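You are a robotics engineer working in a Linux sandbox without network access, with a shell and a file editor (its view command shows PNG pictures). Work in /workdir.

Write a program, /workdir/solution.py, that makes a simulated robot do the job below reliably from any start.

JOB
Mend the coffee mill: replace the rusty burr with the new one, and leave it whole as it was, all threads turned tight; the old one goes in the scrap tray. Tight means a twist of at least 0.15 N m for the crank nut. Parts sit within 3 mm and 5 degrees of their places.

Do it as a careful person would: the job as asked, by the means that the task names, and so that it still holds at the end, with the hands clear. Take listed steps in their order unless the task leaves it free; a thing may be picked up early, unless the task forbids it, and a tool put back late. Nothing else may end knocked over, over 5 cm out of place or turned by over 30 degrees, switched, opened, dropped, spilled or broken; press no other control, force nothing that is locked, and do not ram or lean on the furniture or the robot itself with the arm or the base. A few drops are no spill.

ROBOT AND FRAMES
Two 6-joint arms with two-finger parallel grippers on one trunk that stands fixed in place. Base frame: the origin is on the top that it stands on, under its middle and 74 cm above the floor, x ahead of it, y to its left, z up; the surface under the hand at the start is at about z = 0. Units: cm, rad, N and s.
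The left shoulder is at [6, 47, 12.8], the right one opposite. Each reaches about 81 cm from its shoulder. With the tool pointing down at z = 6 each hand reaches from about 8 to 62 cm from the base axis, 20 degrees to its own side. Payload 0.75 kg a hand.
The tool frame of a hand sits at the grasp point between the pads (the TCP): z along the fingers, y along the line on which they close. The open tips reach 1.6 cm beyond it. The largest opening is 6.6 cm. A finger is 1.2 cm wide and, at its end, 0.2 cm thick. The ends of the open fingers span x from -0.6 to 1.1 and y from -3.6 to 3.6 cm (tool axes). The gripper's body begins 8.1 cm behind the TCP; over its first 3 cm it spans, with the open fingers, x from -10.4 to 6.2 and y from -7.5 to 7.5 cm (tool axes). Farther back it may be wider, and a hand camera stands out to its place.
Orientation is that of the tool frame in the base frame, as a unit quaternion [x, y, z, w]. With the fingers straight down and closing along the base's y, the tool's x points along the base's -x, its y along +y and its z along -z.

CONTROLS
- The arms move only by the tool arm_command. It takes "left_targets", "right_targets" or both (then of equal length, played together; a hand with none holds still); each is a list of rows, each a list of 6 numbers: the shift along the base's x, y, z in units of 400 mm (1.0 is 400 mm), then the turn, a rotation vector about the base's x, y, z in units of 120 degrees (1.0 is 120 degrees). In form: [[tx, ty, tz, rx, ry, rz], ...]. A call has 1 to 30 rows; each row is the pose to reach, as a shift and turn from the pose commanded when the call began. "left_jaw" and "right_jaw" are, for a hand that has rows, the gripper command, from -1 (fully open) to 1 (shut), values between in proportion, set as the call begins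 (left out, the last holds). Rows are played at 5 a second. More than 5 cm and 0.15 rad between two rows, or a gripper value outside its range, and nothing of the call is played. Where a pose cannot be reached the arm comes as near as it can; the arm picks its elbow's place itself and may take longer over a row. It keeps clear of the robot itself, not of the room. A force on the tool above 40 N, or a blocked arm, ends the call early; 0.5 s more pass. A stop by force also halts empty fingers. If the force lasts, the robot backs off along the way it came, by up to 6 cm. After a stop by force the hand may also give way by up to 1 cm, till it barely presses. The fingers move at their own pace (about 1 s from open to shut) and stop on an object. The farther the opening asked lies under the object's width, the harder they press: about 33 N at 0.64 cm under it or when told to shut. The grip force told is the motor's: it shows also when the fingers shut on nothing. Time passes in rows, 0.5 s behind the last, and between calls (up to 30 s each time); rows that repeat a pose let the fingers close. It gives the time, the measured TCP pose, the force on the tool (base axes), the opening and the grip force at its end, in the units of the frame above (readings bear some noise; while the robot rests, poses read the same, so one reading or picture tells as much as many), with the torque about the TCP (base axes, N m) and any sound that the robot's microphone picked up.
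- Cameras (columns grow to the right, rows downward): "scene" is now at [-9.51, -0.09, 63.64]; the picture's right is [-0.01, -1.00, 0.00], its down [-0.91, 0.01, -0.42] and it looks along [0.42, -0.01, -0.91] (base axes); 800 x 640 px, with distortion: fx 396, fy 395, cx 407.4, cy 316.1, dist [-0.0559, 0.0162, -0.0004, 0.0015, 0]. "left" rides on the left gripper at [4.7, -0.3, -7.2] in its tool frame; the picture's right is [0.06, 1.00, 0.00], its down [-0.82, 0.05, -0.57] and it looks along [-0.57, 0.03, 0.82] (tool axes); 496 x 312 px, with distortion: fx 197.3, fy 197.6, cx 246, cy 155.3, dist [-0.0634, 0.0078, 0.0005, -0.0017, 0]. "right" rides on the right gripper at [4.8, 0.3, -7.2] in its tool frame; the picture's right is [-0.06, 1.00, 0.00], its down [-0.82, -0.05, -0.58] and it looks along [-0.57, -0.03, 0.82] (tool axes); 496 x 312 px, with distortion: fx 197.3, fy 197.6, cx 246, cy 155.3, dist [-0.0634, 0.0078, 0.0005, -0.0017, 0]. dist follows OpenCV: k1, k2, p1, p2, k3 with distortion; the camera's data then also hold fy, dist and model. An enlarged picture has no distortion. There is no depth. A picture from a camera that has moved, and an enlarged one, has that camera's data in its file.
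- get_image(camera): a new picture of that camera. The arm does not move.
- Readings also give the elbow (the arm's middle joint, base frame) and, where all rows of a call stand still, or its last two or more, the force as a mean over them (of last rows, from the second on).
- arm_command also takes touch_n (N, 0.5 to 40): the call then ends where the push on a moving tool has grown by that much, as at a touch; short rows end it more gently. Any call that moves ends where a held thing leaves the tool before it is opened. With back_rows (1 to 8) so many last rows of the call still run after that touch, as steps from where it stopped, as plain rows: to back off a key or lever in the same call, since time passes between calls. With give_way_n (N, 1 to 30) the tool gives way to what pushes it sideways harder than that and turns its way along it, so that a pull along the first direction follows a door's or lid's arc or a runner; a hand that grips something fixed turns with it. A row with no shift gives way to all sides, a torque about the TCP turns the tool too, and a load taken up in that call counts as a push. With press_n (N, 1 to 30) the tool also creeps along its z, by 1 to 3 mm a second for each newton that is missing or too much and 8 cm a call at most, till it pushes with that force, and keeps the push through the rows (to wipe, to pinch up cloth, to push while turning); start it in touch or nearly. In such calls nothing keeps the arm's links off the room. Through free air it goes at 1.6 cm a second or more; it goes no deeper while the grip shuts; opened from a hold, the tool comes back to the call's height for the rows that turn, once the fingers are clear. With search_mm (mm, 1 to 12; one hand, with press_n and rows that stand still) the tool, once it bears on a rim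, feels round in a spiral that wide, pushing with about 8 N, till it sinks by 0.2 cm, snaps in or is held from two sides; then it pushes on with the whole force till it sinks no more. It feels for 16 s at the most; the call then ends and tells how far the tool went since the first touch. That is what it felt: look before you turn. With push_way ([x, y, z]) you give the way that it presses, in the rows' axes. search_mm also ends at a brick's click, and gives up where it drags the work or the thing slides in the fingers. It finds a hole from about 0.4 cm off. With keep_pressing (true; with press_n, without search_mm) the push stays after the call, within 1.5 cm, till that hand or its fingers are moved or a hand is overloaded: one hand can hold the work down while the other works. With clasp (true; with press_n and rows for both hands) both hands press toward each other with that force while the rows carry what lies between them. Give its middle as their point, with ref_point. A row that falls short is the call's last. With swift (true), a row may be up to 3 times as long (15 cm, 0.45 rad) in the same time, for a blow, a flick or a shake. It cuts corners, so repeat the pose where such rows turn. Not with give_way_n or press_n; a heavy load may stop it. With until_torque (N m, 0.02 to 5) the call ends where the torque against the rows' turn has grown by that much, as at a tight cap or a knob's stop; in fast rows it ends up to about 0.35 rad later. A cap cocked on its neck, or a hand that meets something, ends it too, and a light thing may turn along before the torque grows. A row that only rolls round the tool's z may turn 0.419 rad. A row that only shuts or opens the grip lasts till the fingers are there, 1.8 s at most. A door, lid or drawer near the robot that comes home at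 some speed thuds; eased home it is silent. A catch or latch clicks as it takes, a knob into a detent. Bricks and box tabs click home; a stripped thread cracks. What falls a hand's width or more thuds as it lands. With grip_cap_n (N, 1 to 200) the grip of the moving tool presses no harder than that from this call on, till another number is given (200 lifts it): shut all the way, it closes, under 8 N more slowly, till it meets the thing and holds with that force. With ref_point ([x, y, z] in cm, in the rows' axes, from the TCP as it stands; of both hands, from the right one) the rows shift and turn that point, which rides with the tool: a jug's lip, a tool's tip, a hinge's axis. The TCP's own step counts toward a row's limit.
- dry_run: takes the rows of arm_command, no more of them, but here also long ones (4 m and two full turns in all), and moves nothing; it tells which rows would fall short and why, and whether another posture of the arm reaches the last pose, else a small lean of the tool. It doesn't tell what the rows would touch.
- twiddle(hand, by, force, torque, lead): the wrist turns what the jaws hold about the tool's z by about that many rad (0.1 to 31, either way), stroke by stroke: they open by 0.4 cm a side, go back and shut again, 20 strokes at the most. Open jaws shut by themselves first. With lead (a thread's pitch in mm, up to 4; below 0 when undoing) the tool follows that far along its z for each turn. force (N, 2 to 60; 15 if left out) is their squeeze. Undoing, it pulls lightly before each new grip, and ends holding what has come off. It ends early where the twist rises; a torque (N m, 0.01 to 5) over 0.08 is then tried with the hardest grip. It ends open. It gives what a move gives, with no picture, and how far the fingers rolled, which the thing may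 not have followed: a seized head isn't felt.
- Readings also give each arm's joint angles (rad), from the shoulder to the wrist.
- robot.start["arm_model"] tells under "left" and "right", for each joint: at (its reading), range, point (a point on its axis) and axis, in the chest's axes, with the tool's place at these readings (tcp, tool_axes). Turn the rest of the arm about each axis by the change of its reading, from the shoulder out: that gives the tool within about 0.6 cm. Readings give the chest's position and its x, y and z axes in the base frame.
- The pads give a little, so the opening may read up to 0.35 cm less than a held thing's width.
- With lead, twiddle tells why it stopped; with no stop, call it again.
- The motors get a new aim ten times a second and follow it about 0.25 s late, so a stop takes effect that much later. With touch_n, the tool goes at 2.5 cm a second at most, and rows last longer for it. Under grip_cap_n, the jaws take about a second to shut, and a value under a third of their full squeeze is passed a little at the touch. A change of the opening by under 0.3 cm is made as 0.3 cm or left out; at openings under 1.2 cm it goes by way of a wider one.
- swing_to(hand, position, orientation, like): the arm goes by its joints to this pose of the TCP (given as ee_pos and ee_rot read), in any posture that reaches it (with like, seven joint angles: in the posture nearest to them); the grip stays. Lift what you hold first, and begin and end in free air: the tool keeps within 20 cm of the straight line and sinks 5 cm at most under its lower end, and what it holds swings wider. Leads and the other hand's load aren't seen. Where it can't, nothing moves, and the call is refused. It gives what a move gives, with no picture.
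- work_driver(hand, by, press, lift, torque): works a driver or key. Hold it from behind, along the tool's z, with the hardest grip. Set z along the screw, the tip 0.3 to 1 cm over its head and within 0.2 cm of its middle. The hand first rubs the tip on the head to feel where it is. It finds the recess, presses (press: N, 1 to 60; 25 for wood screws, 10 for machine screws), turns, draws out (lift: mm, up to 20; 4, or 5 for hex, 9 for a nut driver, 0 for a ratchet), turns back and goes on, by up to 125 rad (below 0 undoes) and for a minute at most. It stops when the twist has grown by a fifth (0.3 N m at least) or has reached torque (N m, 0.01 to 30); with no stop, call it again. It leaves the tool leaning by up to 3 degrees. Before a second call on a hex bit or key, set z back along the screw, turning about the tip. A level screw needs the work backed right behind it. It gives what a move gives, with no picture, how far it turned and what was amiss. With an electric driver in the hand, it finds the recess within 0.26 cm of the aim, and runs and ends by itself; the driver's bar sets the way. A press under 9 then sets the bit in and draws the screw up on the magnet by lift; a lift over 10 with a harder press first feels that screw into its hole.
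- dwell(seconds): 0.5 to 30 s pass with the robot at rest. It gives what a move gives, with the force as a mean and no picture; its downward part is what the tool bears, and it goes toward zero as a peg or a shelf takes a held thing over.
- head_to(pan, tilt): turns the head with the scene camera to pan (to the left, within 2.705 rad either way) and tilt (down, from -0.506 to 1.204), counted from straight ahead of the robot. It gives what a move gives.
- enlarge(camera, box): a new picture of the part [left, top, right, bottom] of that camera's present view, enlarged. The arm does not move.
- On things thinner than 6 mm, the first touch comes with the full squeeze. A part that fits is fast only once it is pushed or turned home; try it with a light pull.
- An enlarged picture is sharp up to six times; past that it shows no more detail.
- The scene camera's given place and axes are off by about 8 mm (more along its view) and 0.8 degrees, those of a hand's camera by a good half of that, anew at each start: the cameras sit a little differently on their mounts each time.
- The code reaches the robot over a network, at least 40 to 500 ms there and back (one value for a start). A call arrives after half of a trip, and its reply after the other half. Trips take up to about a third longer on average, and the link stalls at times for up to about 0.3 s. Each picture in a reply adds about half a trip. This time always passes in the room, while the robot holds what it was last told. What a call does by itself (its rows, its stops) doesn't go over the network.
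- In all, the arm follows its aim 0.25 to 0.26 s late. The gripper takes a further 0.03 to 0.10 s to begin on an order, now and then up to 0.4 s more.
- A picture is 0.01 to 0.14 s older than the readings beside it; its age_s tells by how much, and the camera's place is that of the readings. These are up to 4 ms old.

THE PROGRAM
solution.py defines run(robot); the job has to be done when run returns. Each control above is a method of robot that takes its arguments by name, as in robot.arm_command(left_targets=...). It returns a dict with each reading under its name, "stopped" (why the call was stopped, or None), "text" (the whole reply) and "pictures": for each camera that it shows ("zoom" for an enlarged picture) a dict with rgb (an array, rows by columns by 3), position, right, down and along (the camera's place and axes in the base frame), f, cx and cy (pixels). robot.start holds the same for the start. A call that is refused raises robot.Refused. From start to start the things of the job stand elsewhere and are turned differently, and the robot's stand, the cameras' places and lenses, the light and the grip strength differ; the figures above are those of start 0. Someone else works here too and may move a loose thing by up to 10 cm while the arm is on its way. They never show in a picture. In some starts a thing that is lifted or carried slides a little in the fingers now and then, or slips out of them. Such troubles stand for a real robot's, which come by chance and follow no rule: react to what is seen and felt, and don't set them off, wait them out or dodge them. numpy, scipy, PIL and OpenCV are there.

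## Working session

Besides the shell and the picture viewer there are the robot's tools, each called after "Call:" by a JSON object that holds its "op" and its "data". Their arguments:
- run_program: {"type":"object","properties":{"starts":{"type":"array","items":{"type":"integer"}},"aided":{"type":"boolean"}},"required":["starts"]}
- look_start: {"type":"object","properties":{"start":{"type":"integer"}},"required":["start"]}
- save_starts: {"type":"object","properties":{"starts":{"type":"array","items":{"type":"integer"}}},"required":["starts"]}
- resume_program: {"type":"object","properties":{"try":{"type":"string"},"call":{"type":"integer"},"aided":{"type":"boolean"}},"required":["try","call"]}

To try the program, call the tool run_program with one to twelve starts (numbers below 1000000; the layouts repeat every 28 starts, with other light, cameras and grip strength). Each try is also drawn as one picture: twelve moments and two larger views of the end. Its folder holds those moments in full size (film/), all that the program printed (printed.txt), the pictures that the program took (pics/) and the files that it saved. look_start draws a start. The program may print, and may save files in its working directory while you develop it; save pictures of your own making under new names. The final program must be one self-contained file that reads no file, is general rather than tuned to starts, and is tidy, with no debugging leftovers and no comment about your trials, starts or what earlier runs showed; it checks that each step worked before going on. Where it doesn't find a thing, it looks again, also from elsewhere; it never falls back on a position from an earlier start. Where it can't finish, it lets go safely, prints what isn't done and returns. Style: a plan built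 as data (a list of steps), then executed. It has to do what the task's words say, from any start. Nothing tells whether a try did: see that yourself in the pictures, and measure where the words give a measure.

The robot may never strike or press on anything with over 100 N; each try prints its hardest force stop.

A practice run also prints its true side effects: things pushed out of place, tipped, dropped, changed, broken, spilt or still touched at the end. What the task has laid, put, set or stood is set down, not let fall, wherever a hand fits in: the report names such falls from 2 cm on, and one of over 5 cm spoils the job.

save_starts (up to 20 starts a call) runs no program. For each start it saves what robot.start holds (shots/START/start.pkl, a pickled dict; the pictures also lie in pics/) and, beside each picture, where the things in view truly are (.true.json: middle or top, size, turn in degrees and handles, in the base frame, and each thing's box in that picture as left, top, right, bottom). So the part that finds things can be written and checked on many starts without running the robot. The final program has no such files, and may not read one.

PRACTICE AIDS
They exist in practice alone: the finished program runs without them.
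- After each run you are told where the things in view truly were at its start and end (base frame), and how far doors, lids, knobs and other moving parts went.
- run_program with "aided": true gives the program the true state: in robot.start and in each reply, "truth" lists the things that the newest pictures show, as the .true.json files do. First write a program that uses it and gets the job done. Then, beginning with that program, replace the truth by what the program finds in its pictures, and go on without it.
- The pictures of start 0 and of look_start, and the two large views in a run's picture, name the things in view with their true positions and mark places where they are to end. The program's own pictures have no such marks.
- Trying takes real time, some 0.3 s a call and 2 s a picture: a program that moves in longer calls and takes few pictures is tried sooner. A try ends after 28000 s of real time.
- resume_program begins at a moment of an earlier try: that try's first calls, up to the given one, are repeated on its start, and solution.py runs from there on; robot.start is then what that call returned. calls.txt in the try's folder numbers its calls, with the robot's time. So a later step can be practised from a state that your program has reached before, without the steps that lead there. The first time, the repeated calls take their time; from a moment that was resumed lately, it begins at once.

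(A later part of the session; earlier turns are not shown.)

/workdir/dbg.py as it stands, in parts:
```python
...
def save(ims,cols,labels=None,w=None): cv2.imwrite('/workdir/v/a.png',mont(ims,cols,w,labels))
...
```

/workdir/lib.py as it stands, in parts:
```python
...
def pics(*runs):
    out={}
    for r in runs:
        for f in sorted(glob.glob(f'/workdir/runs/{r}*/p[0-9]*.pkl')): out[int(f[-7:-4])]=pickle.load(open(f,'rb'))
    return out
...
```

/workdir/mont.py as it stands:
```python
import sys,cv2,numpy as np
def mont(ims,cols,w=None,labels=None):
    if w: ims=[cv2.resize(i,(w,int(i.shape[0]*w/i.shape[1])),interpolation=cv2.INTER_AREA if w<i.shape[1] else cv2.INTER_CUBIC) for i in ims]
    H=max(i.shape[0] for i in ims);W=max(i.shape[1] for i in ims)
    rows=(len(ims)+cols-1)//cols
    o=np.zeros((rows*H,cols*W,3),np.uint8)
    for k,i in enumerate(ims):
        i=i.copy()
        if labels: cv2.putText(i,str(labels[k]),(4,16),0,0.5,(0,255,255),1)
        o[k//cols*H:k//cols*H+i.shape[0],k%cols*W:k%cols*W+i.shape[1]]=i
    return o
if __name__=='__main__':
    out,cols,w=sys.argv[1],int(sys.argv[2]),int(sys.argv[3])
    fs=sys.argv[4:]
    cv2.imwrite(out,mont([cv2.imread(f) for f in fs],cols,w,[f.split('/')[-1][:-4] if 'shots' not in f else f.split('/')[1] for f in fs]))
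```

```bash
cd /workdir && cat dev2.py lib.py pm.py; cat dbg.py; diff <(cat core.py models.py arm.py dev2.py) solution.py
```

```text
import pickle, time
np.set_printoptions(precision=2,suppress=True,linewidth=170)
LOG=[]
def log(*a):
    with open('log.txt','a') as f: print(*a,file=f)
def tru(r,name):
    for t in r['truth']:
        if t['name']==name and 'centre' in t: return t
def upright(p,yaw=0): return rigid(p,(0,0,np.radians(yaw)))@DOWN
def diff(a,b): return np.r_[a[:3,3]-b[:3,3],np.degrees(turn_of(a@inv(b)))]
def txt(r): return [l for l in r['text'].split('\n') if not l.startswith(('left_','right_','chest','head','time_s'))]
class Hand(Arm):
    def __init__(s,robot,name):
        super().__init__(robot,name)
        shot=Shot(robot.start['pictures'][name]);s.given=inv(s.read)@shot.pose
        s.mount,f=fit_mount([(shot,s.opening)],s.given);s.sync()
    def say(s,t,ref=None):
        r=s.last;log(f"{t} {s.name[0]} t={r['time_s']} p={s.pose[:3,3]} "+(f"err={diff(s.pose,ref)}" if ref is not None else "")+f" F={np.array(r[s.name+'_wrist_force'])} Tz={r[s.name+'_torque'][2]} o={s.opening} g={r[s.name+'_gripper_force']} {r['stopped'] or ''}")
    def look(s,box=(110,0,386,174),tag='',cam=None):
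        r=s.robot.enlarge(camera=cam or s.name,box=list(box));p=dict(r['pictures']['zoom']);shot=Shot(p)
        if cam is None: s.read=shot.pose@inv(s.given)
        p.update(tag=tag,hand=s.name,cam=cam or s.name,truth=r.get('truth'),opening=s.opening,mount=s.mount,given=s.given,skew=s.skew,angles=s.angles,model=s.model,t=s.last['time_s']);LOG.append(p)
        pickle.dump(p,open(f'p{len(LOG):03d}.pkl','wb'))
        return shot
    def sight(s,hopper=True,rough=False,tag='',**k):
        shot=s.look(tag=tag,**k);t=tru(LOG[-1],'coffee mill');mill=rigid(np.array(t['centre'])*[1,1,0],(0,0,np.radians(t['yaw']-90)))
        T,f=fit_mill(shot,inv(s.pose@s.mount)@mill,hopper,rough)
        old=s.pose;s.skew=mill@inv(T)@inv(s.mount)@inv(s.read);log('  sight',len(LOG),tag,'change',diff(s.pose,old),'share %.2f'%f.share,'mill',t['centre'],t['yaw'],t['tilt'])
        return mill[:3,3]
    def settle(s,P,tol=.08,tries=4,size=1,**k):
        for i in range(tries):
            J=jacobian(s.model,s.angles);B=moved(P,-J@(size*np.array([.010,.0,.02,.012,-.025,.012])))
            s.follow(between(s.pose,B,3,.12)+[B]+between(B,P,9,9,3),rest=True,**k)
            e=gap(P,s.pose);s.trim+=.25*np.linalg.solve(J,e)
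            if np.linalg.norm(e[:2])<tol and abs(e[2])<2*tol: break
        return i+1
    def roll(s,deg,rise=0,pace=.3,hold=1,**k):
        n=int(np.ceil(abs(np.radians(deg))/pace))
        aims=[rigid([0,0,rise*i/n])@s.aim@rigid(turn=(0,0,-np.radians(deg)*i/n)) for i in range(1,n+1)]
        aims+=aims[-1:]*hold
        rows=[np.r_[0,0,rise/40*min(i,n)/n,-s.aim[:3,2]*deg/120*min(i,n)/n].tolist() for i in range(1,n+1+hold)]
        r=s.note(s.robot.arm_command(**{s.name+'_targets':rows},**k));s.aim=s.read.copy() if r['stopped'] else aims[-1]
        return r
    def grip(s,o,**k): return s.send([s.aim]*2,opening=o,**k)
    def wait(s,t): return s.note(s.robot.dwell(seconds=t))
def show(A,names,tag='',box=(110,0,386,174),**k):
    A.look(box,tag=tag,**k)
    for t in LOG[-1]['truth'] or []:
        if any(n in t['name'] for n in names) and 'centre' in t: log('   TRUTH',len(LOG),t['name'],t['centre'],t['size'],'yaw',t['yaw'],'tilt',t['tilt'],t['foot_top_z'])
def setup(robot):
    m=np.array(tru(robot.start,'coffee mill')['centre'])*[1,1,0]
    R=Hand(robot,'right');L=Hand(robot,'left')
    A,B=(L,R) if m[1]>1 else (R,L)
    B.go(upright(m+[8,32*B.side,28]));A.go(upright(m+[-3,0,25]),rest=True)
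    A.sight(True,True)
    A.go(upright(m+[-3.5,0,23]),rest=True);A.sight(True,True)
    return m,A,B
def keep(name,*things):
    for t in things:
        if isinstance(t,Arm): r,t.robot=t.robot,None
    pickle.dump(([t.__dict__ if isinstance(t,Arm) else t for t in things],len(LOG)),open(name+'.pkl','wb'))
    for t in things:
        if isinstance(t,Arm): t.robot=r
    log('KEPT',name)
def restore(robot,path):
    out=[];things,n=pickle.load(open(path,'rb'));LOG.extend([None]*n)
    for t in things:
        if isinstance(t,dict) and 'skew' in t: h=Hand.__new__(Hand);h.__dict__=t;h.robot=robot;t=h
        out.append(t)
    return out
def at(p,yaw,dx=.3):
    return upright(p,yaw)@rigid([-dx,0,0])
def up(P,h): return rigid([0,0,h])@P
def take(A,name,P,opening,lift,force=15):
    A.go(up(P,4),opening=opening,rest=True);show(A,[name],'over '+name)
    A.settle(up(P,2.5),.06);A.go(P,pace=.6,rest=True);A.say('at',P);show(A,[name],'at '+name)
    A.grip(0,grip_cap_n=force);A.say('grip',P)
    A.go(up(P,lift),pace=.8,rest=True);A.say('lifted',up(P,lift));show(A,[name],'held '+name)
def put(A,name,P,opening,high):
    Q=A.pose;Q[2,3]=high;H=P.copy();H[2,3]=high
    A.go(Q,H,up(P,3),rest=True);show(A,[name],'carried '+name)
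    A.go(up(P,-.5),pace=.4,rest=True);A.say('down',P);show(A,[name],'down '+name)
    A.grip(opening);A.go(up(P,4),pace=1,rest=True);show(A,[name],'left '+name)
    A.go(up(P,10),rest=True);show(A,[name],'above '+name);A.go(H)
import glob,pickle,os,sys
exec(open('/workdir/core.py').read());exec(open('/workdir/models.py').read());exec(open('/workdir/arm.py').read())
from dbg import draw,save,tru,bundle
from mont import mont
np.set_printoptions(precision=2,suppress=True,linewidth=170)
def pics(*runs):
    out={}
    for r in runs:
        for f in sorted(glob.glob(f'/workdir/runs/{r}*/p[0-9]*.pkl')): out[int(f[-7:-4])]=pickle.load(open(f,'rb'))
    return out
def camera(p): return p['skew']@Shot(p).pose@inv(p['given'])@p['mount']
def crop(p,uv,r=40,k=5): return cv2.resize(cv2.getRectSubPix(p['rgb'][...,::-1].copy(),(2*r,2*r),(float(round(uv[0])+.5),float(round(uv[1])+.5))),None,fx=k,fy=k,interpolation=cv2.INTER_CUBIC)
def fk(M,q):
    T=np.eye(4)
    for i,a in zip(JOINTS,q):
        pt=np.array(M['point'][i]);T=T@rigid(pt,unit(np.array(M['axis'][i]))*(a-M['at'][i]))@rigid(-pt)
    E=np.eye(4);E[:3,:3]=Rotation.from_matrix(np.array(M['tool_axes']).T).as_matrix();E[:3,3]=M['tcp']
    return rigid([0,0,12.79])@T@E
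def ik(M,T,side=-1):
    yaw=np.arctan2(-T[1,0],-T[0,0]);yaw=wrap(yaw+side*1.3)-side*1.3
    q=np.array([1.2,.3,1.3,0,1.6,1.2+side*yaw])
    for i in range(20): q=q+np.linalg.solve(jacobian(M,q),gap(T,fk(M,q)))*(.5 if i<5 else 1)
    return q
import sys,pickle,glob,cv2
from mont import mont
run=sorted(glob.glob(f'runs/{sys.argv[1]}*'))[-1];fs={int(f[-7:-4]):f for f in sorted(glob.glob(run+'/p[0-9]*.pkl'))}
idx=eval(sys.argv[2]) if len(sys.argv)>2 and sys.argv[2]!='all' else list(fs)
P=[(i,pickle.load(open(fs[i],'rb'))) for i in idx if i in fs]
w=int(sys.argv[4]) if len(sys.argv)>4 else 496
cv2.imwrite('v/a.png',mont([p['rgb'][...,::-1] for i,p in P],int(sys.argv[3]) if len(sys.argv)>3 else 4,w,[f"{i} {p['tag']}" for i,p in P]))
import cv2,numpy as np,pickle
from mont import mont
from scipy.spatial.transform import Rotation
np.set_printoptions(precision=2,suppress=True,linewidth=170)
def draw(shot,fit=None,pairs=None,k=2,gain=170,crop=None):
    im=np.clip(shot.rgb*shot.top*(gain/shot.top[1]),0,255).astype(np.uint8)[...,::-1]
    im=cv2.resize(im,None,fx=k,fy=k,interpolation=cv2.INTER_CUBIC)
    i=0
    allp=[]
    for s,c in (fit.pairs if fit else pairs or []):
        n=len(c.points)
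        if s is shot:
            uv=c.pixels(s)[0]
            for j in range(n):
                if not c.seen[j] or not np.all(np.abs(uv[j])<5000): continue
                col=(255,0,255) if fit is None else ((0,255,0) if fit.hits[i+j]>0.4 else (0,0,255))
                cv2.circle(im,tuple(np.int32(((uv[j]+.5)*k-.5)*8)),8,col,-1,cv2.LINE_AA,3)
                allp.append(uv[j])
        i+=n
    if crop:
        c=np.mean(allp,axis=0) if not hasattr(crop,'__len__') else np.array(crop[:2]); r=crop if not hasattr(crop,'__len__') else crop[2]
        im=cv2.getRectSubPix(im,(int(2*r*k),int(2*r*k)),(float(round(c[0]*k)),float(round(c[1]*k))))
    return im
def tool(read,h):
    T=np.eye(4);T[:3,:3]=Rotation.from_quat(read[h+'_ee_rot']).as_matrix();T[:3,3]=read[h+'_ee_pos'];return T
def save(ims,cols,labels=None,w=None): cv2.imwrite('/workdir/v/a.png',mont(ims,cols,w,labels))
def bundle(items,mdl,G,free,SP,X,its=4,reach0=(8,5,3,2),gs=0.3,verbose=True):
    """items: list; mdl(item,x,G)->pairs ; G dict of geometry"""
    from core import Fit
    G=dict(G);n=len(SP);m=len(free);SP=np.array(SP,float)
    for it in range(its):
        F=[Fit(lambda x:mdl(S,x,G),SP,x0,reaches=reach0 if it<2 else (3,2)) for S,x0 in zip(items,X)]
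        X=[f.x for f in F];H=np.eye(m)/gs**2;b=np.zeros(m);g=np.array([G[k] for k in free])
        for S,f in zip(items,F):
            nrm=np.concatenate([c.pixels(s)[1] for s,c in f.pairs]);tr=np.concatenate([np.full(len(c.points),c.weight) for s,c in f.pairs])
            def r(z): return np.sum((np.concatenate([c.pixels(s)[0] for s,c in mdl(S,z[:n],{**G,**dict(zip(free,z[n:]))})])-f.target)*nrm,1)
            z=np.r_[f.x,g];r0=r(z);J=np.column_stack([(r(z+1e-4*e)-r0)/1e-4 for e in np.eye(n+m)])
            w=tr*f.worth/(1+(r0/(2 if it<2 else .8))**2)**2/.5
            A=J.T@(w[:,None]*J);c=-J.T@(w*r0);A[:n,:n]+=np.diag(SP**-2.);c[:n]-=f.x/SP**2
            K=A[n:,:n]@np.linalg.inv(A[:n,:n]);H+=A[n:,n:]-K@A[:n,n:];b+=c[n:]-K@c[:n]
        if it<its-1:G.update(zip(free,g+np.linalg.solve(H,b)))
    if verbose: print({k:(round(float(G[k]),3),round(float(e),3)) for k,e in zip(free,np.sqrt(np.diag(np.linalg.inv(H))))},'share',np.mean([f.share for f in F]).round(2),'rms',np.mean([np.sqrt(np.average(f.miss**2,weights=f.hits+1e-9)) for f in F]).round(2))
    return G,F
def tru(p,name):
    for t in p['truth'] or []:
        if t['name']==name and 'centre' in t: return t
64d63
<         self.clear = np.ones(rgb.shape[:2], np.uint8)
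84,93c83,84
<     def cover(self, points):
<         """Marks what lies behind the hull of these points as hidden."""
<         hull = cv2.convexHull(np.int32(np.round(self.project(points))))
<         cv2.fillConvexPoly(self.clear, hull, 0)
<         cv2.polylines(self.clear, [hull], True, 0, 7)
< 
<     def within(self, uv):
<         inside = np.all((uv >= 2) & (uv <= self.size - 3), axis=-1)
<         at = np.clip(np.round(uv), 0, self.size - 1).astype(int)
<         return inside & (self.clear[at[..., 1], at[..., 0]] > 0)
---
>     def within(self, uv, margin=2):
>         return np.all((uv >= margin) & (uv <= self.size - 1 - margin), axis=-1)
245,254d235
< def flanks(kind, pose, radius, low, high, count, **options):
<     """The two straight outlines of a cylinder about the pose's z."""
<     eye = inv(pose)[:3, 3]
<     middle, half = np.arctan2(eye[1], eye[0]), np.arccos(min(radius / (np.hypot(*eye[:2]) + 1e-9), 1))
<     a, b = (radius * np.array([np.cos(t), np.sin(t)]) for t in (middle - half, middle + half))
<     options["seen"] = half > 0.5
<     return [line(kind, pose, (*a, low), (*a, high), count, **options),
<             line(kind, pose, (*b, high), (*b, low), count, **options)]
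< 
< 
329,334d309
< def cover_fingers(shot, tool, opening):
<     finger = np.array([(0.88, 0, 1.55), (0.92, 0.27, 1.37), (1.8, 2.2, -3), (-0.09, 0, 1.53), (-1.74, 0.45, -3), (-1.74, 2.5, -3)])
<     for side in (1, -1):
<         shot.cover(carry(tool, (finger + (0, opening / 2, 0)) * (1, side, 1)))
< 
< 
525a501,512
> def run(robot):
>     m,A,B=restore(robot,'/workdir/runs/017_start0/s2.pkl')
>     take(A,'sleeve',at(m+[0,0,13.65],0),3.4,7);put(A,'sleeve',at([10,-21,1.95],0),3.4,23)
>     A.go(upright(m+[-3.5,0,22]),rest=True);A.sight(True,True)
>     take(A,'hopper',at(m+[0,0,12.55],0,.2),2.9,11,20);put(A,'hopper',at([29,-6,5.25],0,.2),2.9,24)
>     A.go(upright(m+[-3.5,0,22]),rest=True);A.sight(False,True)
>     A.go(upright(m+[-6,0,21]),rest=True);show(A,['rusty'],'burr')
>     A.go(upright(m+[0,0,21]),rest=True);A.sight(False)
>     take(A,'rusty',at(m+[0,0,11.05],0),3.4,11);put(A,'rusty',at([22,-16,3.75],0),3.4,23)
>     for d,y in (([-3.5,0,22],0),([-6,0,20],0),([0,0,22],0),([2,0,21],0),([0,0,15],0),([0,-3,22],90),([-2,2,22],-45),([3,0,22],180),([0,-3,22],90)):
>         A.go(upright(m+d,y),rest=True);A.sight(False,True)
>     keep('s3',m,A,B)
```

View /workdir/start0/pics/000_scene.png

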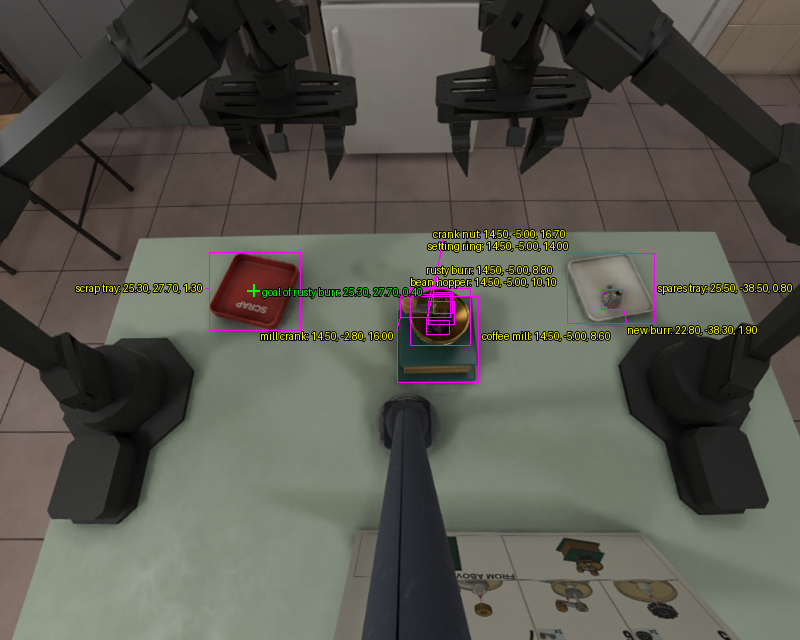

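```bash
cd /workdir && cat t5.py t6.py; python pm.py 018 all 6 330; cat runs/018_start0/log.txt | head -150
```

```text
from lib import *
P=pics('016_start0','017','018')
G=dict(w=6.0,rb=.15,z0=6.6,wb=6.6,zb=.8,r=4.38,zl=12.2,zt=12.9,rr=.08,tr=.3,tc=16.95,sr=.4,tl=15.85,nr=1.27,nh=.42)
def tip(mill,G,base=True):
    c=[circle('any',mill,G['tr'],SPINDLE_Z,24),circle('any',mill,G['sr'],G['tc'],24,-1)]
    if base: c+=[circle('down',mill,G['sr'],G['tl'],24,1)]+flanks('any',mill,G['sr'],G['tl'],G['tc'],8)
    return c
def mdl(S,x,G):
    s,T,i=S;T=nudged(T,x,(0,0,12));c=mill_curves(T,i<69,G)
    if i<=3: c+=[circle('any',T,G['nr'],17.6,48,-1),circle('any',T,G['nh'],17.6,24)]
    else: c+=tip(T,G,i>=48)
    return [(s,k) for k in c]
items=[]
for i in (1,2,3,33,38,39,40,48,49,56,59,66,67,74,76,77,84,86,87,88,89,90,91,92):
    p=P[i];s=Shot(p);cover_fingers(s,inv(p['mount']),p['opening']);T=inv(camera(p))@rigid([14.5,-5,0])
    T,f=fit_mill(s,T,i<69,True);items.append((s,T,i))
SP=[1]*3+[.05]*3
G,F=bundle(items,mdl,G,['w','rb','z0','wb','zb','r','zl','tr','tc','sr','tl','nr','nh'],SP,[np.zeros(6)]*len(items),its=6,reach0=(6,4,3,2))
print([round(f.share,2) for f in F])
pickle.dump((G,[(i,nudged(T,f.x,(0,0,12))) for (s,T,i),f in zip(items,F)]),open('cal1.pkl','wb'))
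save([draw(S[0],f,k=2) for S,f in zip(items,F) if S[2] in (2,56,84,90)],2)
from lib import *
from scipy.optimize import least_squares
P=pics('016_start0','017','018');G,C=pickle.load(open('cal1.pkl','rb'));M=P[60]['model']
D=[]
for i,T in C:
    p=P[i];read=Shot(p).pose@inv(p['given']);q=ik(M,read);D.append((i,read,q,inv(T),p['mount']))
# parked parts: held position from truth
def res(x,kind):
    out=[]
    for i,read,q,cam,mount in D:
        c=cam.copy();c[:3,3]*=1+x[12];c=rigid([14.5,-5,0])@c;tool=c@inv(mount@rigid(x[6:9],x[9:12]))
        pred=rigid(x[:3],x[3:6])@read if kind=='rigid' else moved(read,gap(fk(M,q+x[:6]),fk(M,q)))
        if kind=='both': pred=rigid(x[13:16])@pred
        out.append(gap(tool,pred))
    return np.array(out)
for kind in ('rigid','joint','both'):
    r=least_squares(lambda x:np.r_[(res(x,kind)*[10,10,10,200,200,200]).ravel(),x[6:9]/.05,x[9:12]/.004,x[13:]],np.zeros(16))
    e=res(r.x,kind)*[10,10,10,57.3,57.3,57.3];print(kind,r.x[:6]*(57.3 if kind!='rigid' else np.repeat([1,57.3],3)),r.x[6:9],r.x[9:12]*57.3,r.x[12]*100,r.x[13:],'rms',e.std(0))
    if kind!='joint':
        for d,k in zip(D,e): print(d[0],d[1][:3,3],round(d[2][5],1),k)
   TRUTH 59 spacer sleeve [14.5, -5.0, 12.6] [1.8, 1.8, 1.8] yaw 90.0 tilt 0 [11.7, 13.5]
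at r t=334.5 p=[14.8  -5.05 13.67] err=[ 0.   -0.05  0.02 -0.02 -0.04  0.08] F=[1.6 6.8 1.3] Tz=0.02 o=3.28 g=0.1 
   TRUTH 60 spacer sleeve [14.5, -5.0, 12.6] [1.8, 1.8, 1.8] yaw 90.0 tilt 0 [11.7, 13.5]
grip r t=336.6 p=[14.71 -4.82 13.65] err=[-0.09  0.18 -0.    0.55 -0.14  0.21] F=[ 1.4  8.7 -0.4] Tz=-0.01 o=1.74 g=12.6 
lifted r t=339.4 p=[14.75 -5.14 20.83] err=[-0.05 -0.14  0.18 -0.02  0.08  0.08] F=[ 1.3 -1.5 -0.6] Tz=0.0 o=1.74 g=12.2 
   TRUTH 61 spacer sleeve [14.8, -5.3, 19.8] [1.8, 1.8, 1.8] yaw 90.0 tilt 0 [18.9, 20.7]
   TRUTH 62 spacer sleeve [9.0, -21.0, 4.7] [1.8, 1.8, 1.8] yaw 91.0 tilt 0 [3.8, 5.6]
down r t=346.9 p=[ 10.33 -20.97   1.58] err=[ 0.03  0.03 -0.37  0.33 -0.26  0.09] F=[-1.   0.3 -1.7] Tz=0.01 o=1.74 g=11.9 
   TRUTH 63 spacer sleeve [8.8, -21.1, 0.9] [1.8, 1.8, 1.8] yaw 91.0 tilt 1 [0.0, 1.8]
   TRUTH 64 spacer sleeve [8.8, -21.1, 0.9] [1.8, 1.8, 1.8] yaw 91.0 tilt 0 [0.0, 1.8]
   TRUTH 65 spacer sleeve [8.8, -21.1, 0.9] [1.8, 1.8, 1.8] yaw 91.0 tilt 0 [0.0, 1.8]
  sight 66  change [ 0.03  0.14 -0.01 -0.51  0.08 -0.05] share 0.72 mill [14.5, -5.0, 8.6] 90.0 0
   TRUTH 67 bean hopper [14.5, -5.1, 10.1] [8.8, 8.8, 5.6] yaw 90.0 tilt 0 [7.3, 12.9]
at r t=363.1 p=[14.76 -4.96 12.58] err=[ 0.06  0.04  0.03  0.05 -0.17  0.04] F=[2.8 7.8 2.4] Tz=0.01 o=3.04 g=0.0 
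   TRUTH 68 bean hopper [14.5, -5.1, 10.1] [8.8, 8.8, 5.6] yaw 90.0 tilt 0 [7.3, 12.9]
grip r t=365.0 p=[14.71 -4.77 12.56] err=[ 0.01  0.23  0.01  0.74 -0.15  0.05] F=[ 2.2  9.7 -0.6] Tz=0.02 o=1.76 g=19.2 
lifted r t=368.9 p=[14.66 -5.14 23.65] err=[-0.04 -0.14  0.1   0.05 -0.05  0.04] F=[ 0.  -0.9 -0.4] Tz=0.01 o=1.76 g=19.4 
   TRUTH 69 bean hopper [14.8, -5.5, 21.2] [8.8, 8.8, 5.6] yaw 89.0 tilt 0 [18.4, 24.0]
   TRUTH 70 bean hopper [28.9, -7.3, 5.2] [8.8, 8.8, 5.6] yaw 90.0 tilt 1 [2.3, 8.1]
down r t=375.7 p=[29.44 -5.87  5.41] err=[ 0.24  0.13  0.16  0.63 -0.38 -0.18] F=[5.5 8.5 8.4] Tz=-0.09 o=1.76 g=19.5 
   TRUTH 71 bean hopper [28.9, -7.0, 2.8] [8.8, 8.8, 5.6] yaw 91.0 tilt 0 [0.0, 5.6]
   TRUTH 72 bean hopper [28.9, -7.0, 2.8] [8.8, 8.8, 5.6] yaw 91.0 tilt 0 [0.0, 5.6]
   TRUTH 73 bean hopper [28.9, -7.0, 2.8] [8.8, 8.8, 5.6] yaw 91.0 tilt 0 [0.0, 5.6]
  sight 74  change [-0.02 -0.21  0.08  0.75 -0.04  0.06] share 0.67 mill [14.5, -5.0, 8.6] 90.0 0
   TRUTH 75 rusty burr [14.5, -5.1, 8.8] [3.8, 3.8, 3.0] yaw 90.0 tilt 0 [7.3, 10.3]
  sight 76  change [ 0.03 -0.26 -0.17 -0.    0.01  0.02] share 0.74 mill [14.5, -5.0, 8.6] 90.0 0
   TRUTH 77 rusty burr [14.5, -5.1, 8.8] [3.8, 3.8, 3.0] yaw 90.0 tilt 0 [7.3, 10.3]
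at r t=395.1 p=[14.89 -4.96 11.22] err=[ 0.09  0.04  0.17 -0.01 -0.11 -0.13] F=[1.5 3.9 2. ] Tz=0.03 o=3.37 g=0.0 
   TRUTH 78 rusty burr [14.5, -5.1, 8.8] [3.8, 3.8, 3.0] yaw 90.0 tilt 0 [7.3, 10.3]
grip r t=397.4 p=[14.87 -4.96 11.22] err=[ 0.07  0.04  0.17 -0.01 -0.11 -0.01] F=[1.2 4.  0.4] Tz=-0.01 o=1.76 g=12.6 
lifted r t=401.3 p=[14.7  -5.17 22.15] err=[-0.1  -0.17  0.1  -0.01  0.    0.22] F=[0.7 6.4 1.9] Tz=-0.04 o=1.76 g=12.4 
   TRUTH 79 rusty burr [14.7, -5.0, 19.7] [3.8, 3.8, 3.0] yaw 90.0 tilt 0 [18.2, 21.2]
   TRUTH 80 rusty burr [21.3, -16.4, 4.4] [3.8, 3.8, 3.0] yaw 90.0 tilt 1 [2.8, 5.9]
down r t=408.1 p=[ 22.29 -16.04   3.68] err=[-0.01 -0.04 -0.07  0.57 -0.33  0.11] F=[-2.5 -3.5  1.4] Tz=0.01 o=1.76 g=12.4 
   TRUTH 81 rusty burr [21.1, -16.6, 1.5] [3.8, 3.8, 3.0] yaw 90.0 tilt 0 [0.0, 3.0]
   TRUTH 82 rusty burr [21.1, -16.6, 1.5] [3.8, 3.8, 3.0] yaw 90.0 tilt 0 [0.0, 3.0]
   TRUTH 83 rusty burr [21.1, -16.6, 1.5] [3.8, 3.8, 3.0] yaw 90.0 tilt 0 [0.0, 3.0]
  sight 84  change [ 0.01  0.24  0.14  0.07  0.03 -0.02] share 0.68 mill [14.5, -5.0, 8.6] 90.0 0
  sight 85  change [-0.11  0.    0.13  0.55  0.11  0.18] share 0.57 mill [14.5, -5.0, 8.6] 90.0 0
  sight 86  change [ 0.15 -0.16 -0.28 -0.95 -0.02 -0.19] share 0.81 mill [14.5, -5.0, 8.6] 90.0 0
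  sight 87  change [-0.06 -0.08 -0.02 -0.23 -0.25  0.05] share 0.87 mill [14.5, -5.0, 8.6] 90.0 0
  sight 88  change [-0.16  0.1   0.02  0.04  0.19  0.35] share 0.66 mill [14.5, -5.0, 8.6] 90.0 0
  sight 89  change [-0.04 -0.1   0.09 -0.23 -0.31 -0.33] share 0.64 mill [14.5, -5.0, 8.6] 90.0 0
  sight 90  change [ 0.37  0.33 -0.    0.09  0.17 -0.24] share 0.73 mill [14.5, -5.0, 8.6] 90.0 0
  sight 91  change [ 0.02  0.04 -0.04 -0.67 -0.16  0.05] share 0.67 mill [14.5, -5.0, 8.6] 90.0 0
  sight 92  change [ 0.14  0.3   0.09 -0.29  0.45 -0.31] share 0.34 mill [14.5, -5.0, 8.6] 90.0 0
KEPT s3
```

View /workdir/v/a.png

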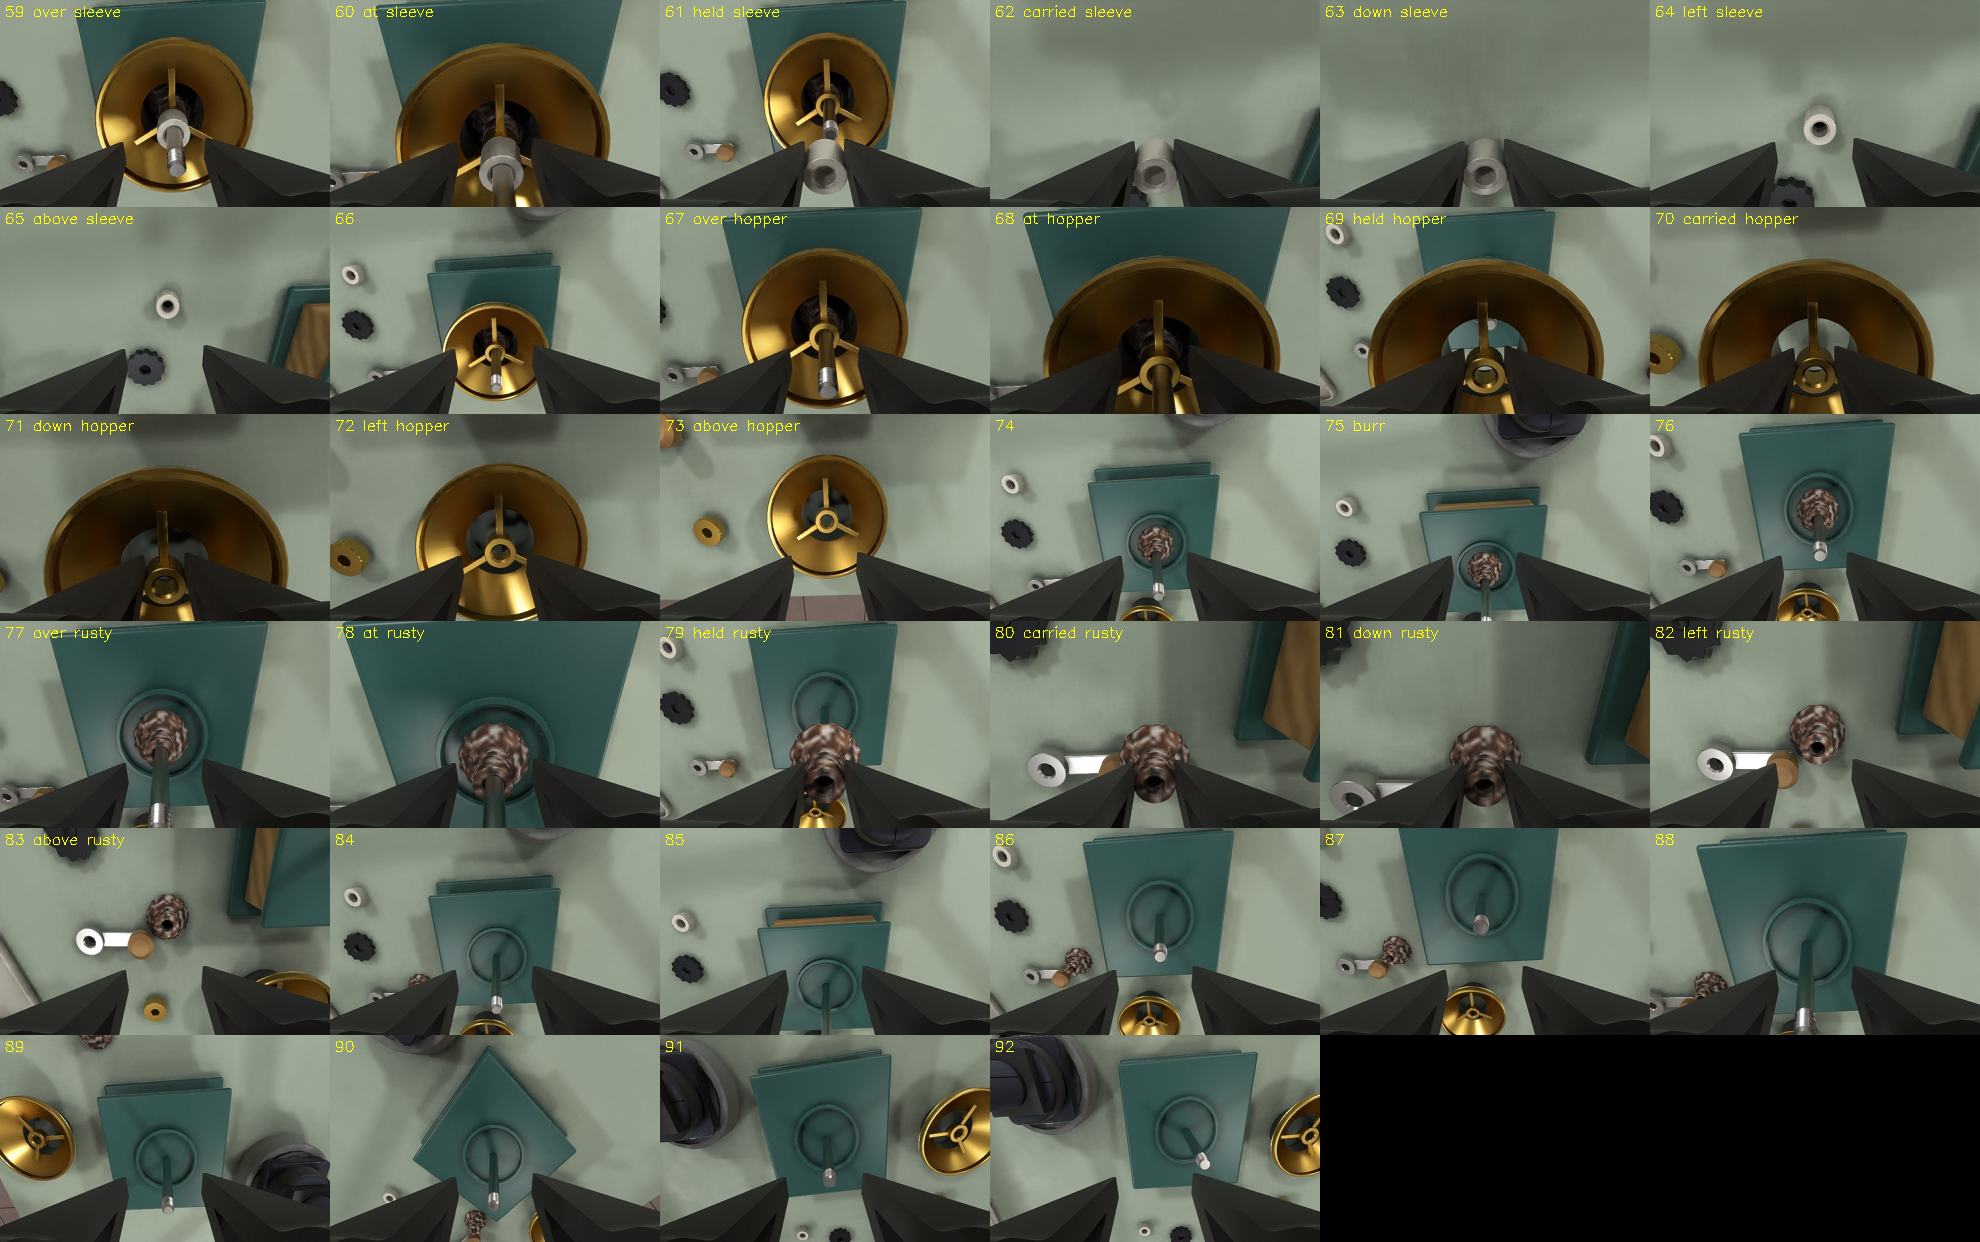

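```bash
cd /workdir && python pm.py 017 all 6 330; cat runs/017_start0/log.txt | cut -c1-170 | head -70
```

```text
  sight 30  change [ 0.17  0.22  0.11  0.01  0.37 -0.15] share 0.65 mill [14.5, -5.0, 8.6] 90.0 0
   TRUTH 31 crank nut [14.5, -5.0, 17.5] [2.6, 2.6, 1.7] yaw -169.0 tilt 0 [16.6, 18.3]
at r t=216.8 p=[14.84 -5.01 18.39] err=[ 0.04 -0.01 -0.01  0.13 -0.09  0.01] F=[ 0.8  1.9 -0.4] Tz=-0.01 o=4.05 g=0.0 
   TRUTH 32 crank nut [14.5, -5.0, 17.5] [2.6, 2.6, 1.7] yaw -169.0 tilt 0 [16.6, 18.3]
grip r t=219.1 p=[14.6  -4.87 18.4 ] err=[-0.2   0.13  0.    0.47  0.14  0.13] F=[-0.7  5.  -1.1] Tz=0.02 o=2.35 g=12.3 
lifted r t=221.4 p=[14.67 -5.11 22.3 ] err=[-0.13 -0.11 -0.1  -0.1   0.13 -0.11] F=[-0.4  1.9 -0.3] Tz=0.0 o=2.35 g=13.1 
   TRUTH 33 crank nut [14.7, -5.3, 21.4] [2.6, 2.6, 1.7] yaw -158.0 tilt 0 [20.6, 22.3]
   TRUTH 34 crank nut [30.5, -18.2, 3.7] [2.6, 2.6, 1.7] yaw -157.0 tilt 1 [2.8, 4.6]
down r t=228.9 p=[ 31.39 -16.83   1.92] err=[ 0.09  0.17  0.07  0.6  -0.42  0.01] F=[-1.3 -1.9 10.5] Tz=0.08 o=2.35 g=12.2 
   TRUTH 35 crank nut [30.2, -18.2, 0.9] [2.6, 2.6, 1.7] yaw -156.0 tilt 0 [0.0, 1.7]
   TRUTH 36 crank nut [30.2, -18.2, 0.9] [2.6, 2.6, 1.7] yaw -156.0 tilt 0 [0.0, 1.7]
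   TRUTH 37 crank nut [30.2, -18.2, 0.9] [2.6, 2.6, 1.7] yaw -156.0 tilt 0 [0.0, 1.7]
  sight 38  change [-0.2  -0.02 -0.02 -0.03 -0.36 -0.01] share 0.78 mill [14.5, -5.0, 8.6] 90.0 0
  sight 39  change [-0.11 -0.35 -0.05 -0.29 -0.15  0.11] share 0.75 mill [14.5, -5.0, 8.6] 90.0 0
   TRUTH 40 mill crank [14.5, -2.7, 15.9] [6.9, 2.4, 3.1] yaw 90.0 tilt 5 [14.1, 17.8]
   TRUTH 40 crank nut [30.2, -18.2, 0.9] [2.6, 2.6, 1.7] yaw -156.0 tilt 0 [0.0, 1.7]
at r t=255.5 p=[14.53 -4.7  16.31] err=[0.03 0.   0.01 0.09 0.07 0.06] F=[-0.1 -1.6 -1.3] Tz=-0.01 o=4.16 g=0.1 
   TRUTH 41 mill crank [14.5, -2.7, 15.9] [6.9, 2.4, 3.1] yaw 90.0 tilt 5 [14.1, 17.8]
   TRUTH 41 crank nut [30.2, -18.2, 0.9] [2.6, 2.6, 1.7] yaw -156.0 tilt 0 [0.0, 1.7]
grip r t=257.9 p=[14.6  -4.75 16.34] err=[ 0.1  -0.05  0.04 -0.07 -0.09 -0.02] F=[1.3 4.5 0.8] Tz=0.05 o=2.35 g=12.2 
lifted r t=260.4 p=[14.44 -4.78 21.8 ] err=[-0.06 -0.08 -0.   -0.08  0.07  0.3 ] F=[0.9 6.4 2.6] Tz=-0.02 o=2.35 g=12.2 
   TRUTH 42 mill crank [14.5, -2.7, 21.4] [6.9, 2.4, 3.1] yaw 89.0 tilt 2 [19.7, 23.1]
   TRUTH 42 crank nut [30.2, -18.2, 0.9] [2.6, 2.6, 1.7] yaw -156.0 tilt 0 [0.0, 1.7]
   TRUTH 43 mill crank [22.6, -21.2, 4.3] [6.9, 2.4, 3.1] yaw 90.0 tilt 3 [2.6, 6.0]
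   TRUTH 43 crank nut [30.2, -18.2, 0.9] [2.6, 2.6, 1.7] yaw -156.0 tilt 0 [0.0, 1.7]
down r t=267.8 p=[ 24.1  -22.52   1.78] err=[ 0.1   0.18 -0.02  0.34 -0.16  0.15] F=[ 1.2  2.  11.8] Tz=-0.02 o=2.35 g=13.4 
   TRUTH 44 mill crank [22.6, -21.2, 1.6] [6.9, 2.4, 3.1] yaw 90.0 tilt 0 [0.0, 3.1]
   TRUTH 44 crank nut [30.2, -18.2, 0.9] [2.6, 2.6, 1.7] yaw -156.0 tilt 0 [0.0, 1.7]
   TRUTH 45 mill crank [22.6, -21.1, 1.5] [6.9, 2.4, 3.1] yaw 90.0 tilt 3 [-0.2, 3.2]
   TRUTH 45 crank nut [30.2, -18.2, 0.9] [2.6, 2.6, 1.7] yaw -156.0 tilt 0 [0.0, 1.7]
   TRUTH 46 mill crank [22.6, -21.1, 1.5] [6.9, 2.4, 3.1] yaw 90.0 tilt 3 [-0.2, 3.2]
   TRUTH 46 crank nut [30.2, -18.2, 0.9] [2.6, 2.6, 1.7] yaw -156.0 tilt 0 [0.0, 1.7]
   TRUTH 47 mill crank [22.6, -21.1, 1.5] [6.9, 2.4, 3.1] yaw 90.0 tilt 3 [-0.2, 3.2]
   TRUTH 47 crank nut [30.2, -18.2, 0.9] [2.6, 2.6, 1.7] yaw -156.0 tilt 0 [0.0, 1.7]
  sight 48  change [ 0.11  0.4   0.05  0.11  0.16 -0.05] share 0.75 mill [14.5, -5.0, 8.6] 90.0 0
   TRUTH 49 setting ring [14.5, -5.0, 14.0] [3.8, 3.8, 1.0] yaw 90.0 tilt 0 [13.5, 14.5]
at r t=295.4 p=[14.78 -5.06 14.96] err=[-0.02 -0.06 -0.04 -0.09  0.01  0.17] F=[ 1.  -1.3 -0.4] Tz=0.0 o=5.57 g=0.0 
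   TRUTH 50 setting ring [14.5, -5.0, 14.0] [3.8, 3.8, 1.0] yaw 90.0 tilt 0 [13.5, 14.5]
grip r t=297.7 p=[14.7  -4.89 15.01] err=[-0.1   0.11  0.01  0.47  0.14  0.18] F=[-0.2  4.7 -0.3] Tz=-0.02 o=3.74 g=12.4 
lifted r t=300.5 p=[14.83 -5.15 21.42] err=[ 0.03 -0.15 -0.08 -0.09 -0.1   0.06] F=[-2.3 -8.3 -5.8] Tz=-0.01 o=3.74 g=12.9 
   TRUTH 51 setting ring [14.8, -5.4, 20.5] [3.8, 3.8, 1.0] yaw 90.0 tilt 0 [19.9, 21.0]
   TRUTH 52 setting ring [15.0, -23.4, 3.9] [3.8, 3.8, 1.0] yaw 92.0 tilt 1 [3.4, 4.5]
down r t=308.5 p=[ 16.32 -22.91   1.46] err=[ 0.02  0.09 -0.14  0.37 -0.09  0.07] F=[-1.7 -3.1 11.4] Tz=0.04 o=3.72 g=16.2 
   TRUTH 53 setting ring [14.8, -23.4, 0.7] [3.8, 3.8, 1.0] yaw 92.0 tilt 0 [0.2, 1.2]
   TRUTH 54 setting ring [14.8, -23.4, 0.5] [3.8, 3.8, 1.0] yaw 92.0 tilt 0 [0.0, 1.0]
   TRUTH 55 setting ring [14.8, -23.4, 0.5] [3.8, 3.8, 1.0] yaw 92.0 tilt 0 [0.0, 1.0]
  sight 56  change [-0.03 -0.01  0.04  0.07 -0.05  0.02] share 0.85 mill [14.5, -5.0, 8.6] 90.0 0
   TRUTH 57 bean hopper [14.5, -5.0, 10.1] [8.8, 8.8, 5.6] yaw 90.0 tilt 0 [7.3, 12.9]
   TRUTH 57 spacer sleeve [14.5, -5.0, 12.6] [1.8, 1.8, 1.8] yaw 90.0 tilt 0 [11.7, 13.5]
   TRUTH 58 bean hopper [14.5, -5.0, 10.1] [8.8, 8.8, 5.6] yaw 90.0 tilt 0 [7.3, 12.9]
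   TRUTH 58 spacer sleeve [14.5, -5.0, 12.6] [1.8, 1.8, 1.8] yaw 90.0 tilt 0 [11.7, 13.5]
KEPT s2
```

View /workdir/v/a.png

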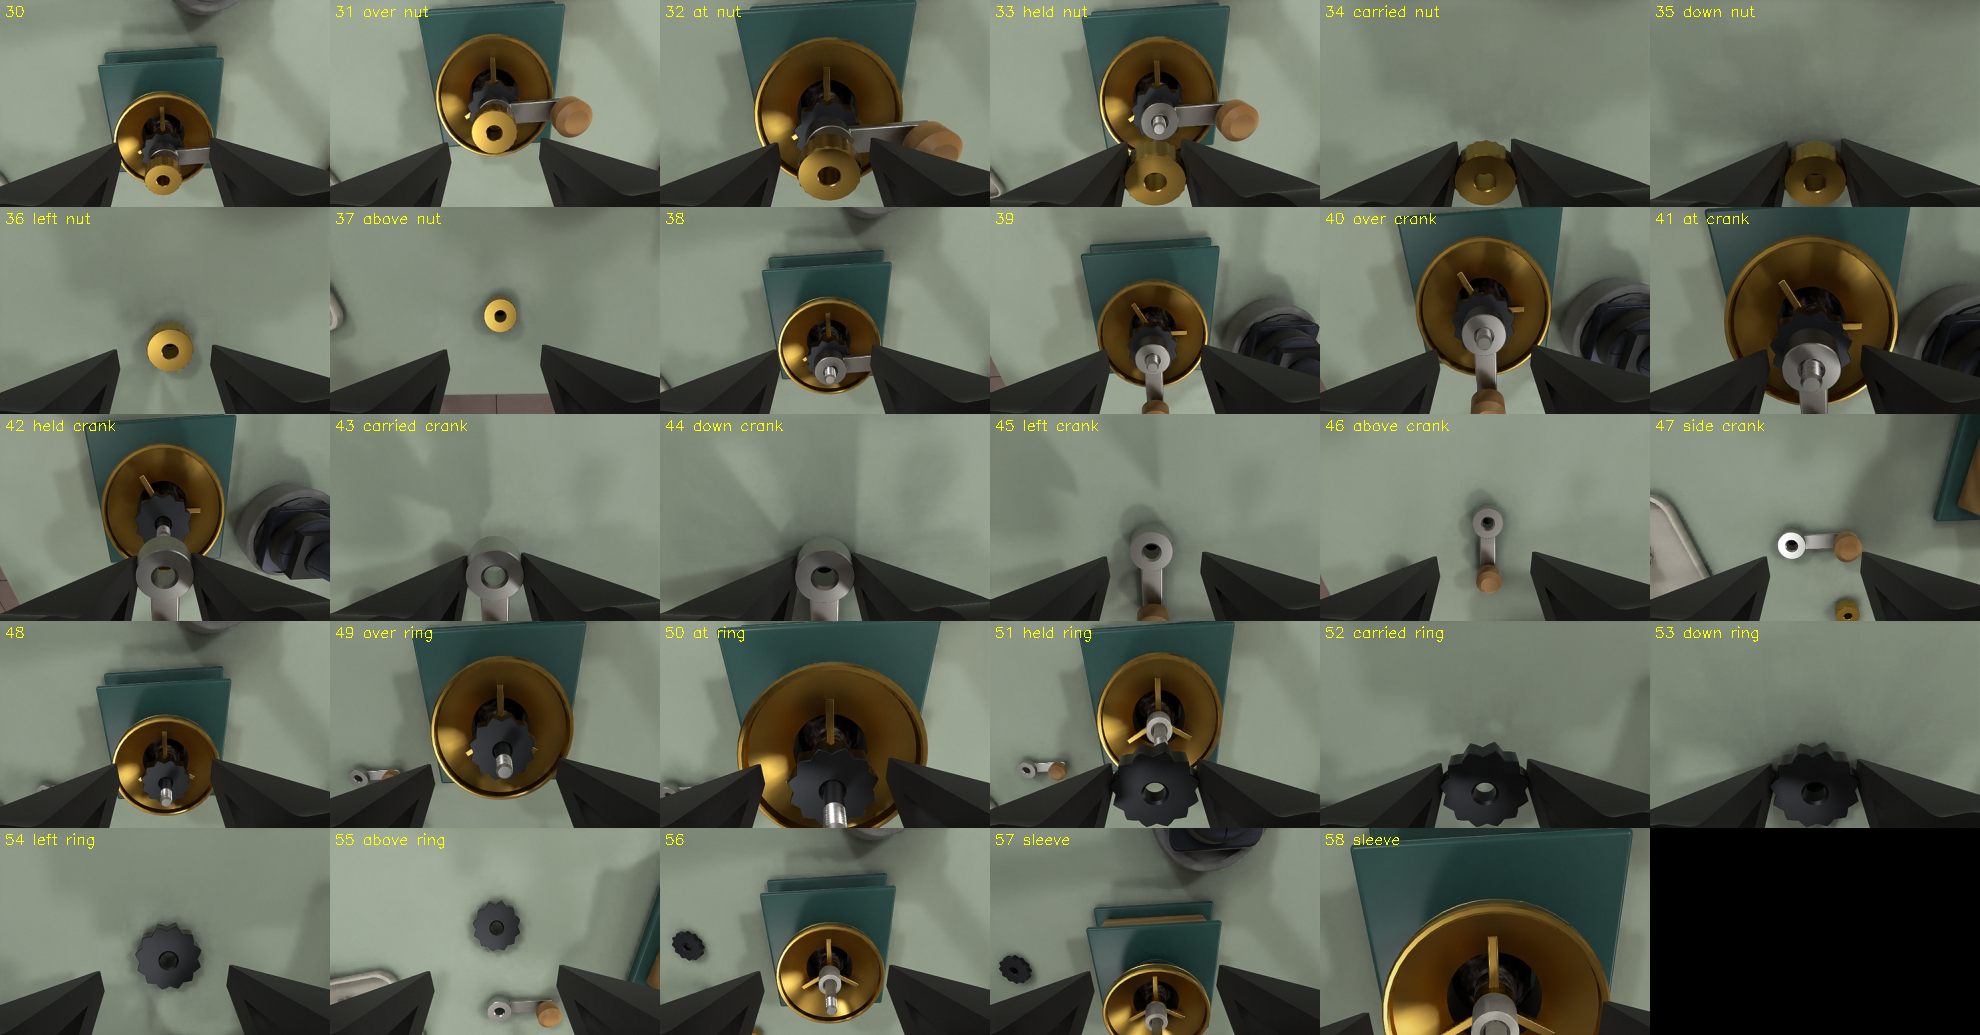

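```bash
cd /workdir && cat > t7.py <<'E'
from lib import *
P=pics('017','018')
print(P[34]['rgb'].shape,P[34]['f'])
ims=[cv2.resize(P[i]['rgb'][172:312,165:335,::-1],None,fx=2.9,fy=2.9,interpolation=cv2.INTER_CUBIC) for i in (34,43,52,62,70,80,33,42,51,61,69,79)]
ims=[np.uint8(255*(im/255.)**.7) for im in ims]
save(ims,4)
E
python t7.py
```

```text
(312, 496, 3) 329.2
```

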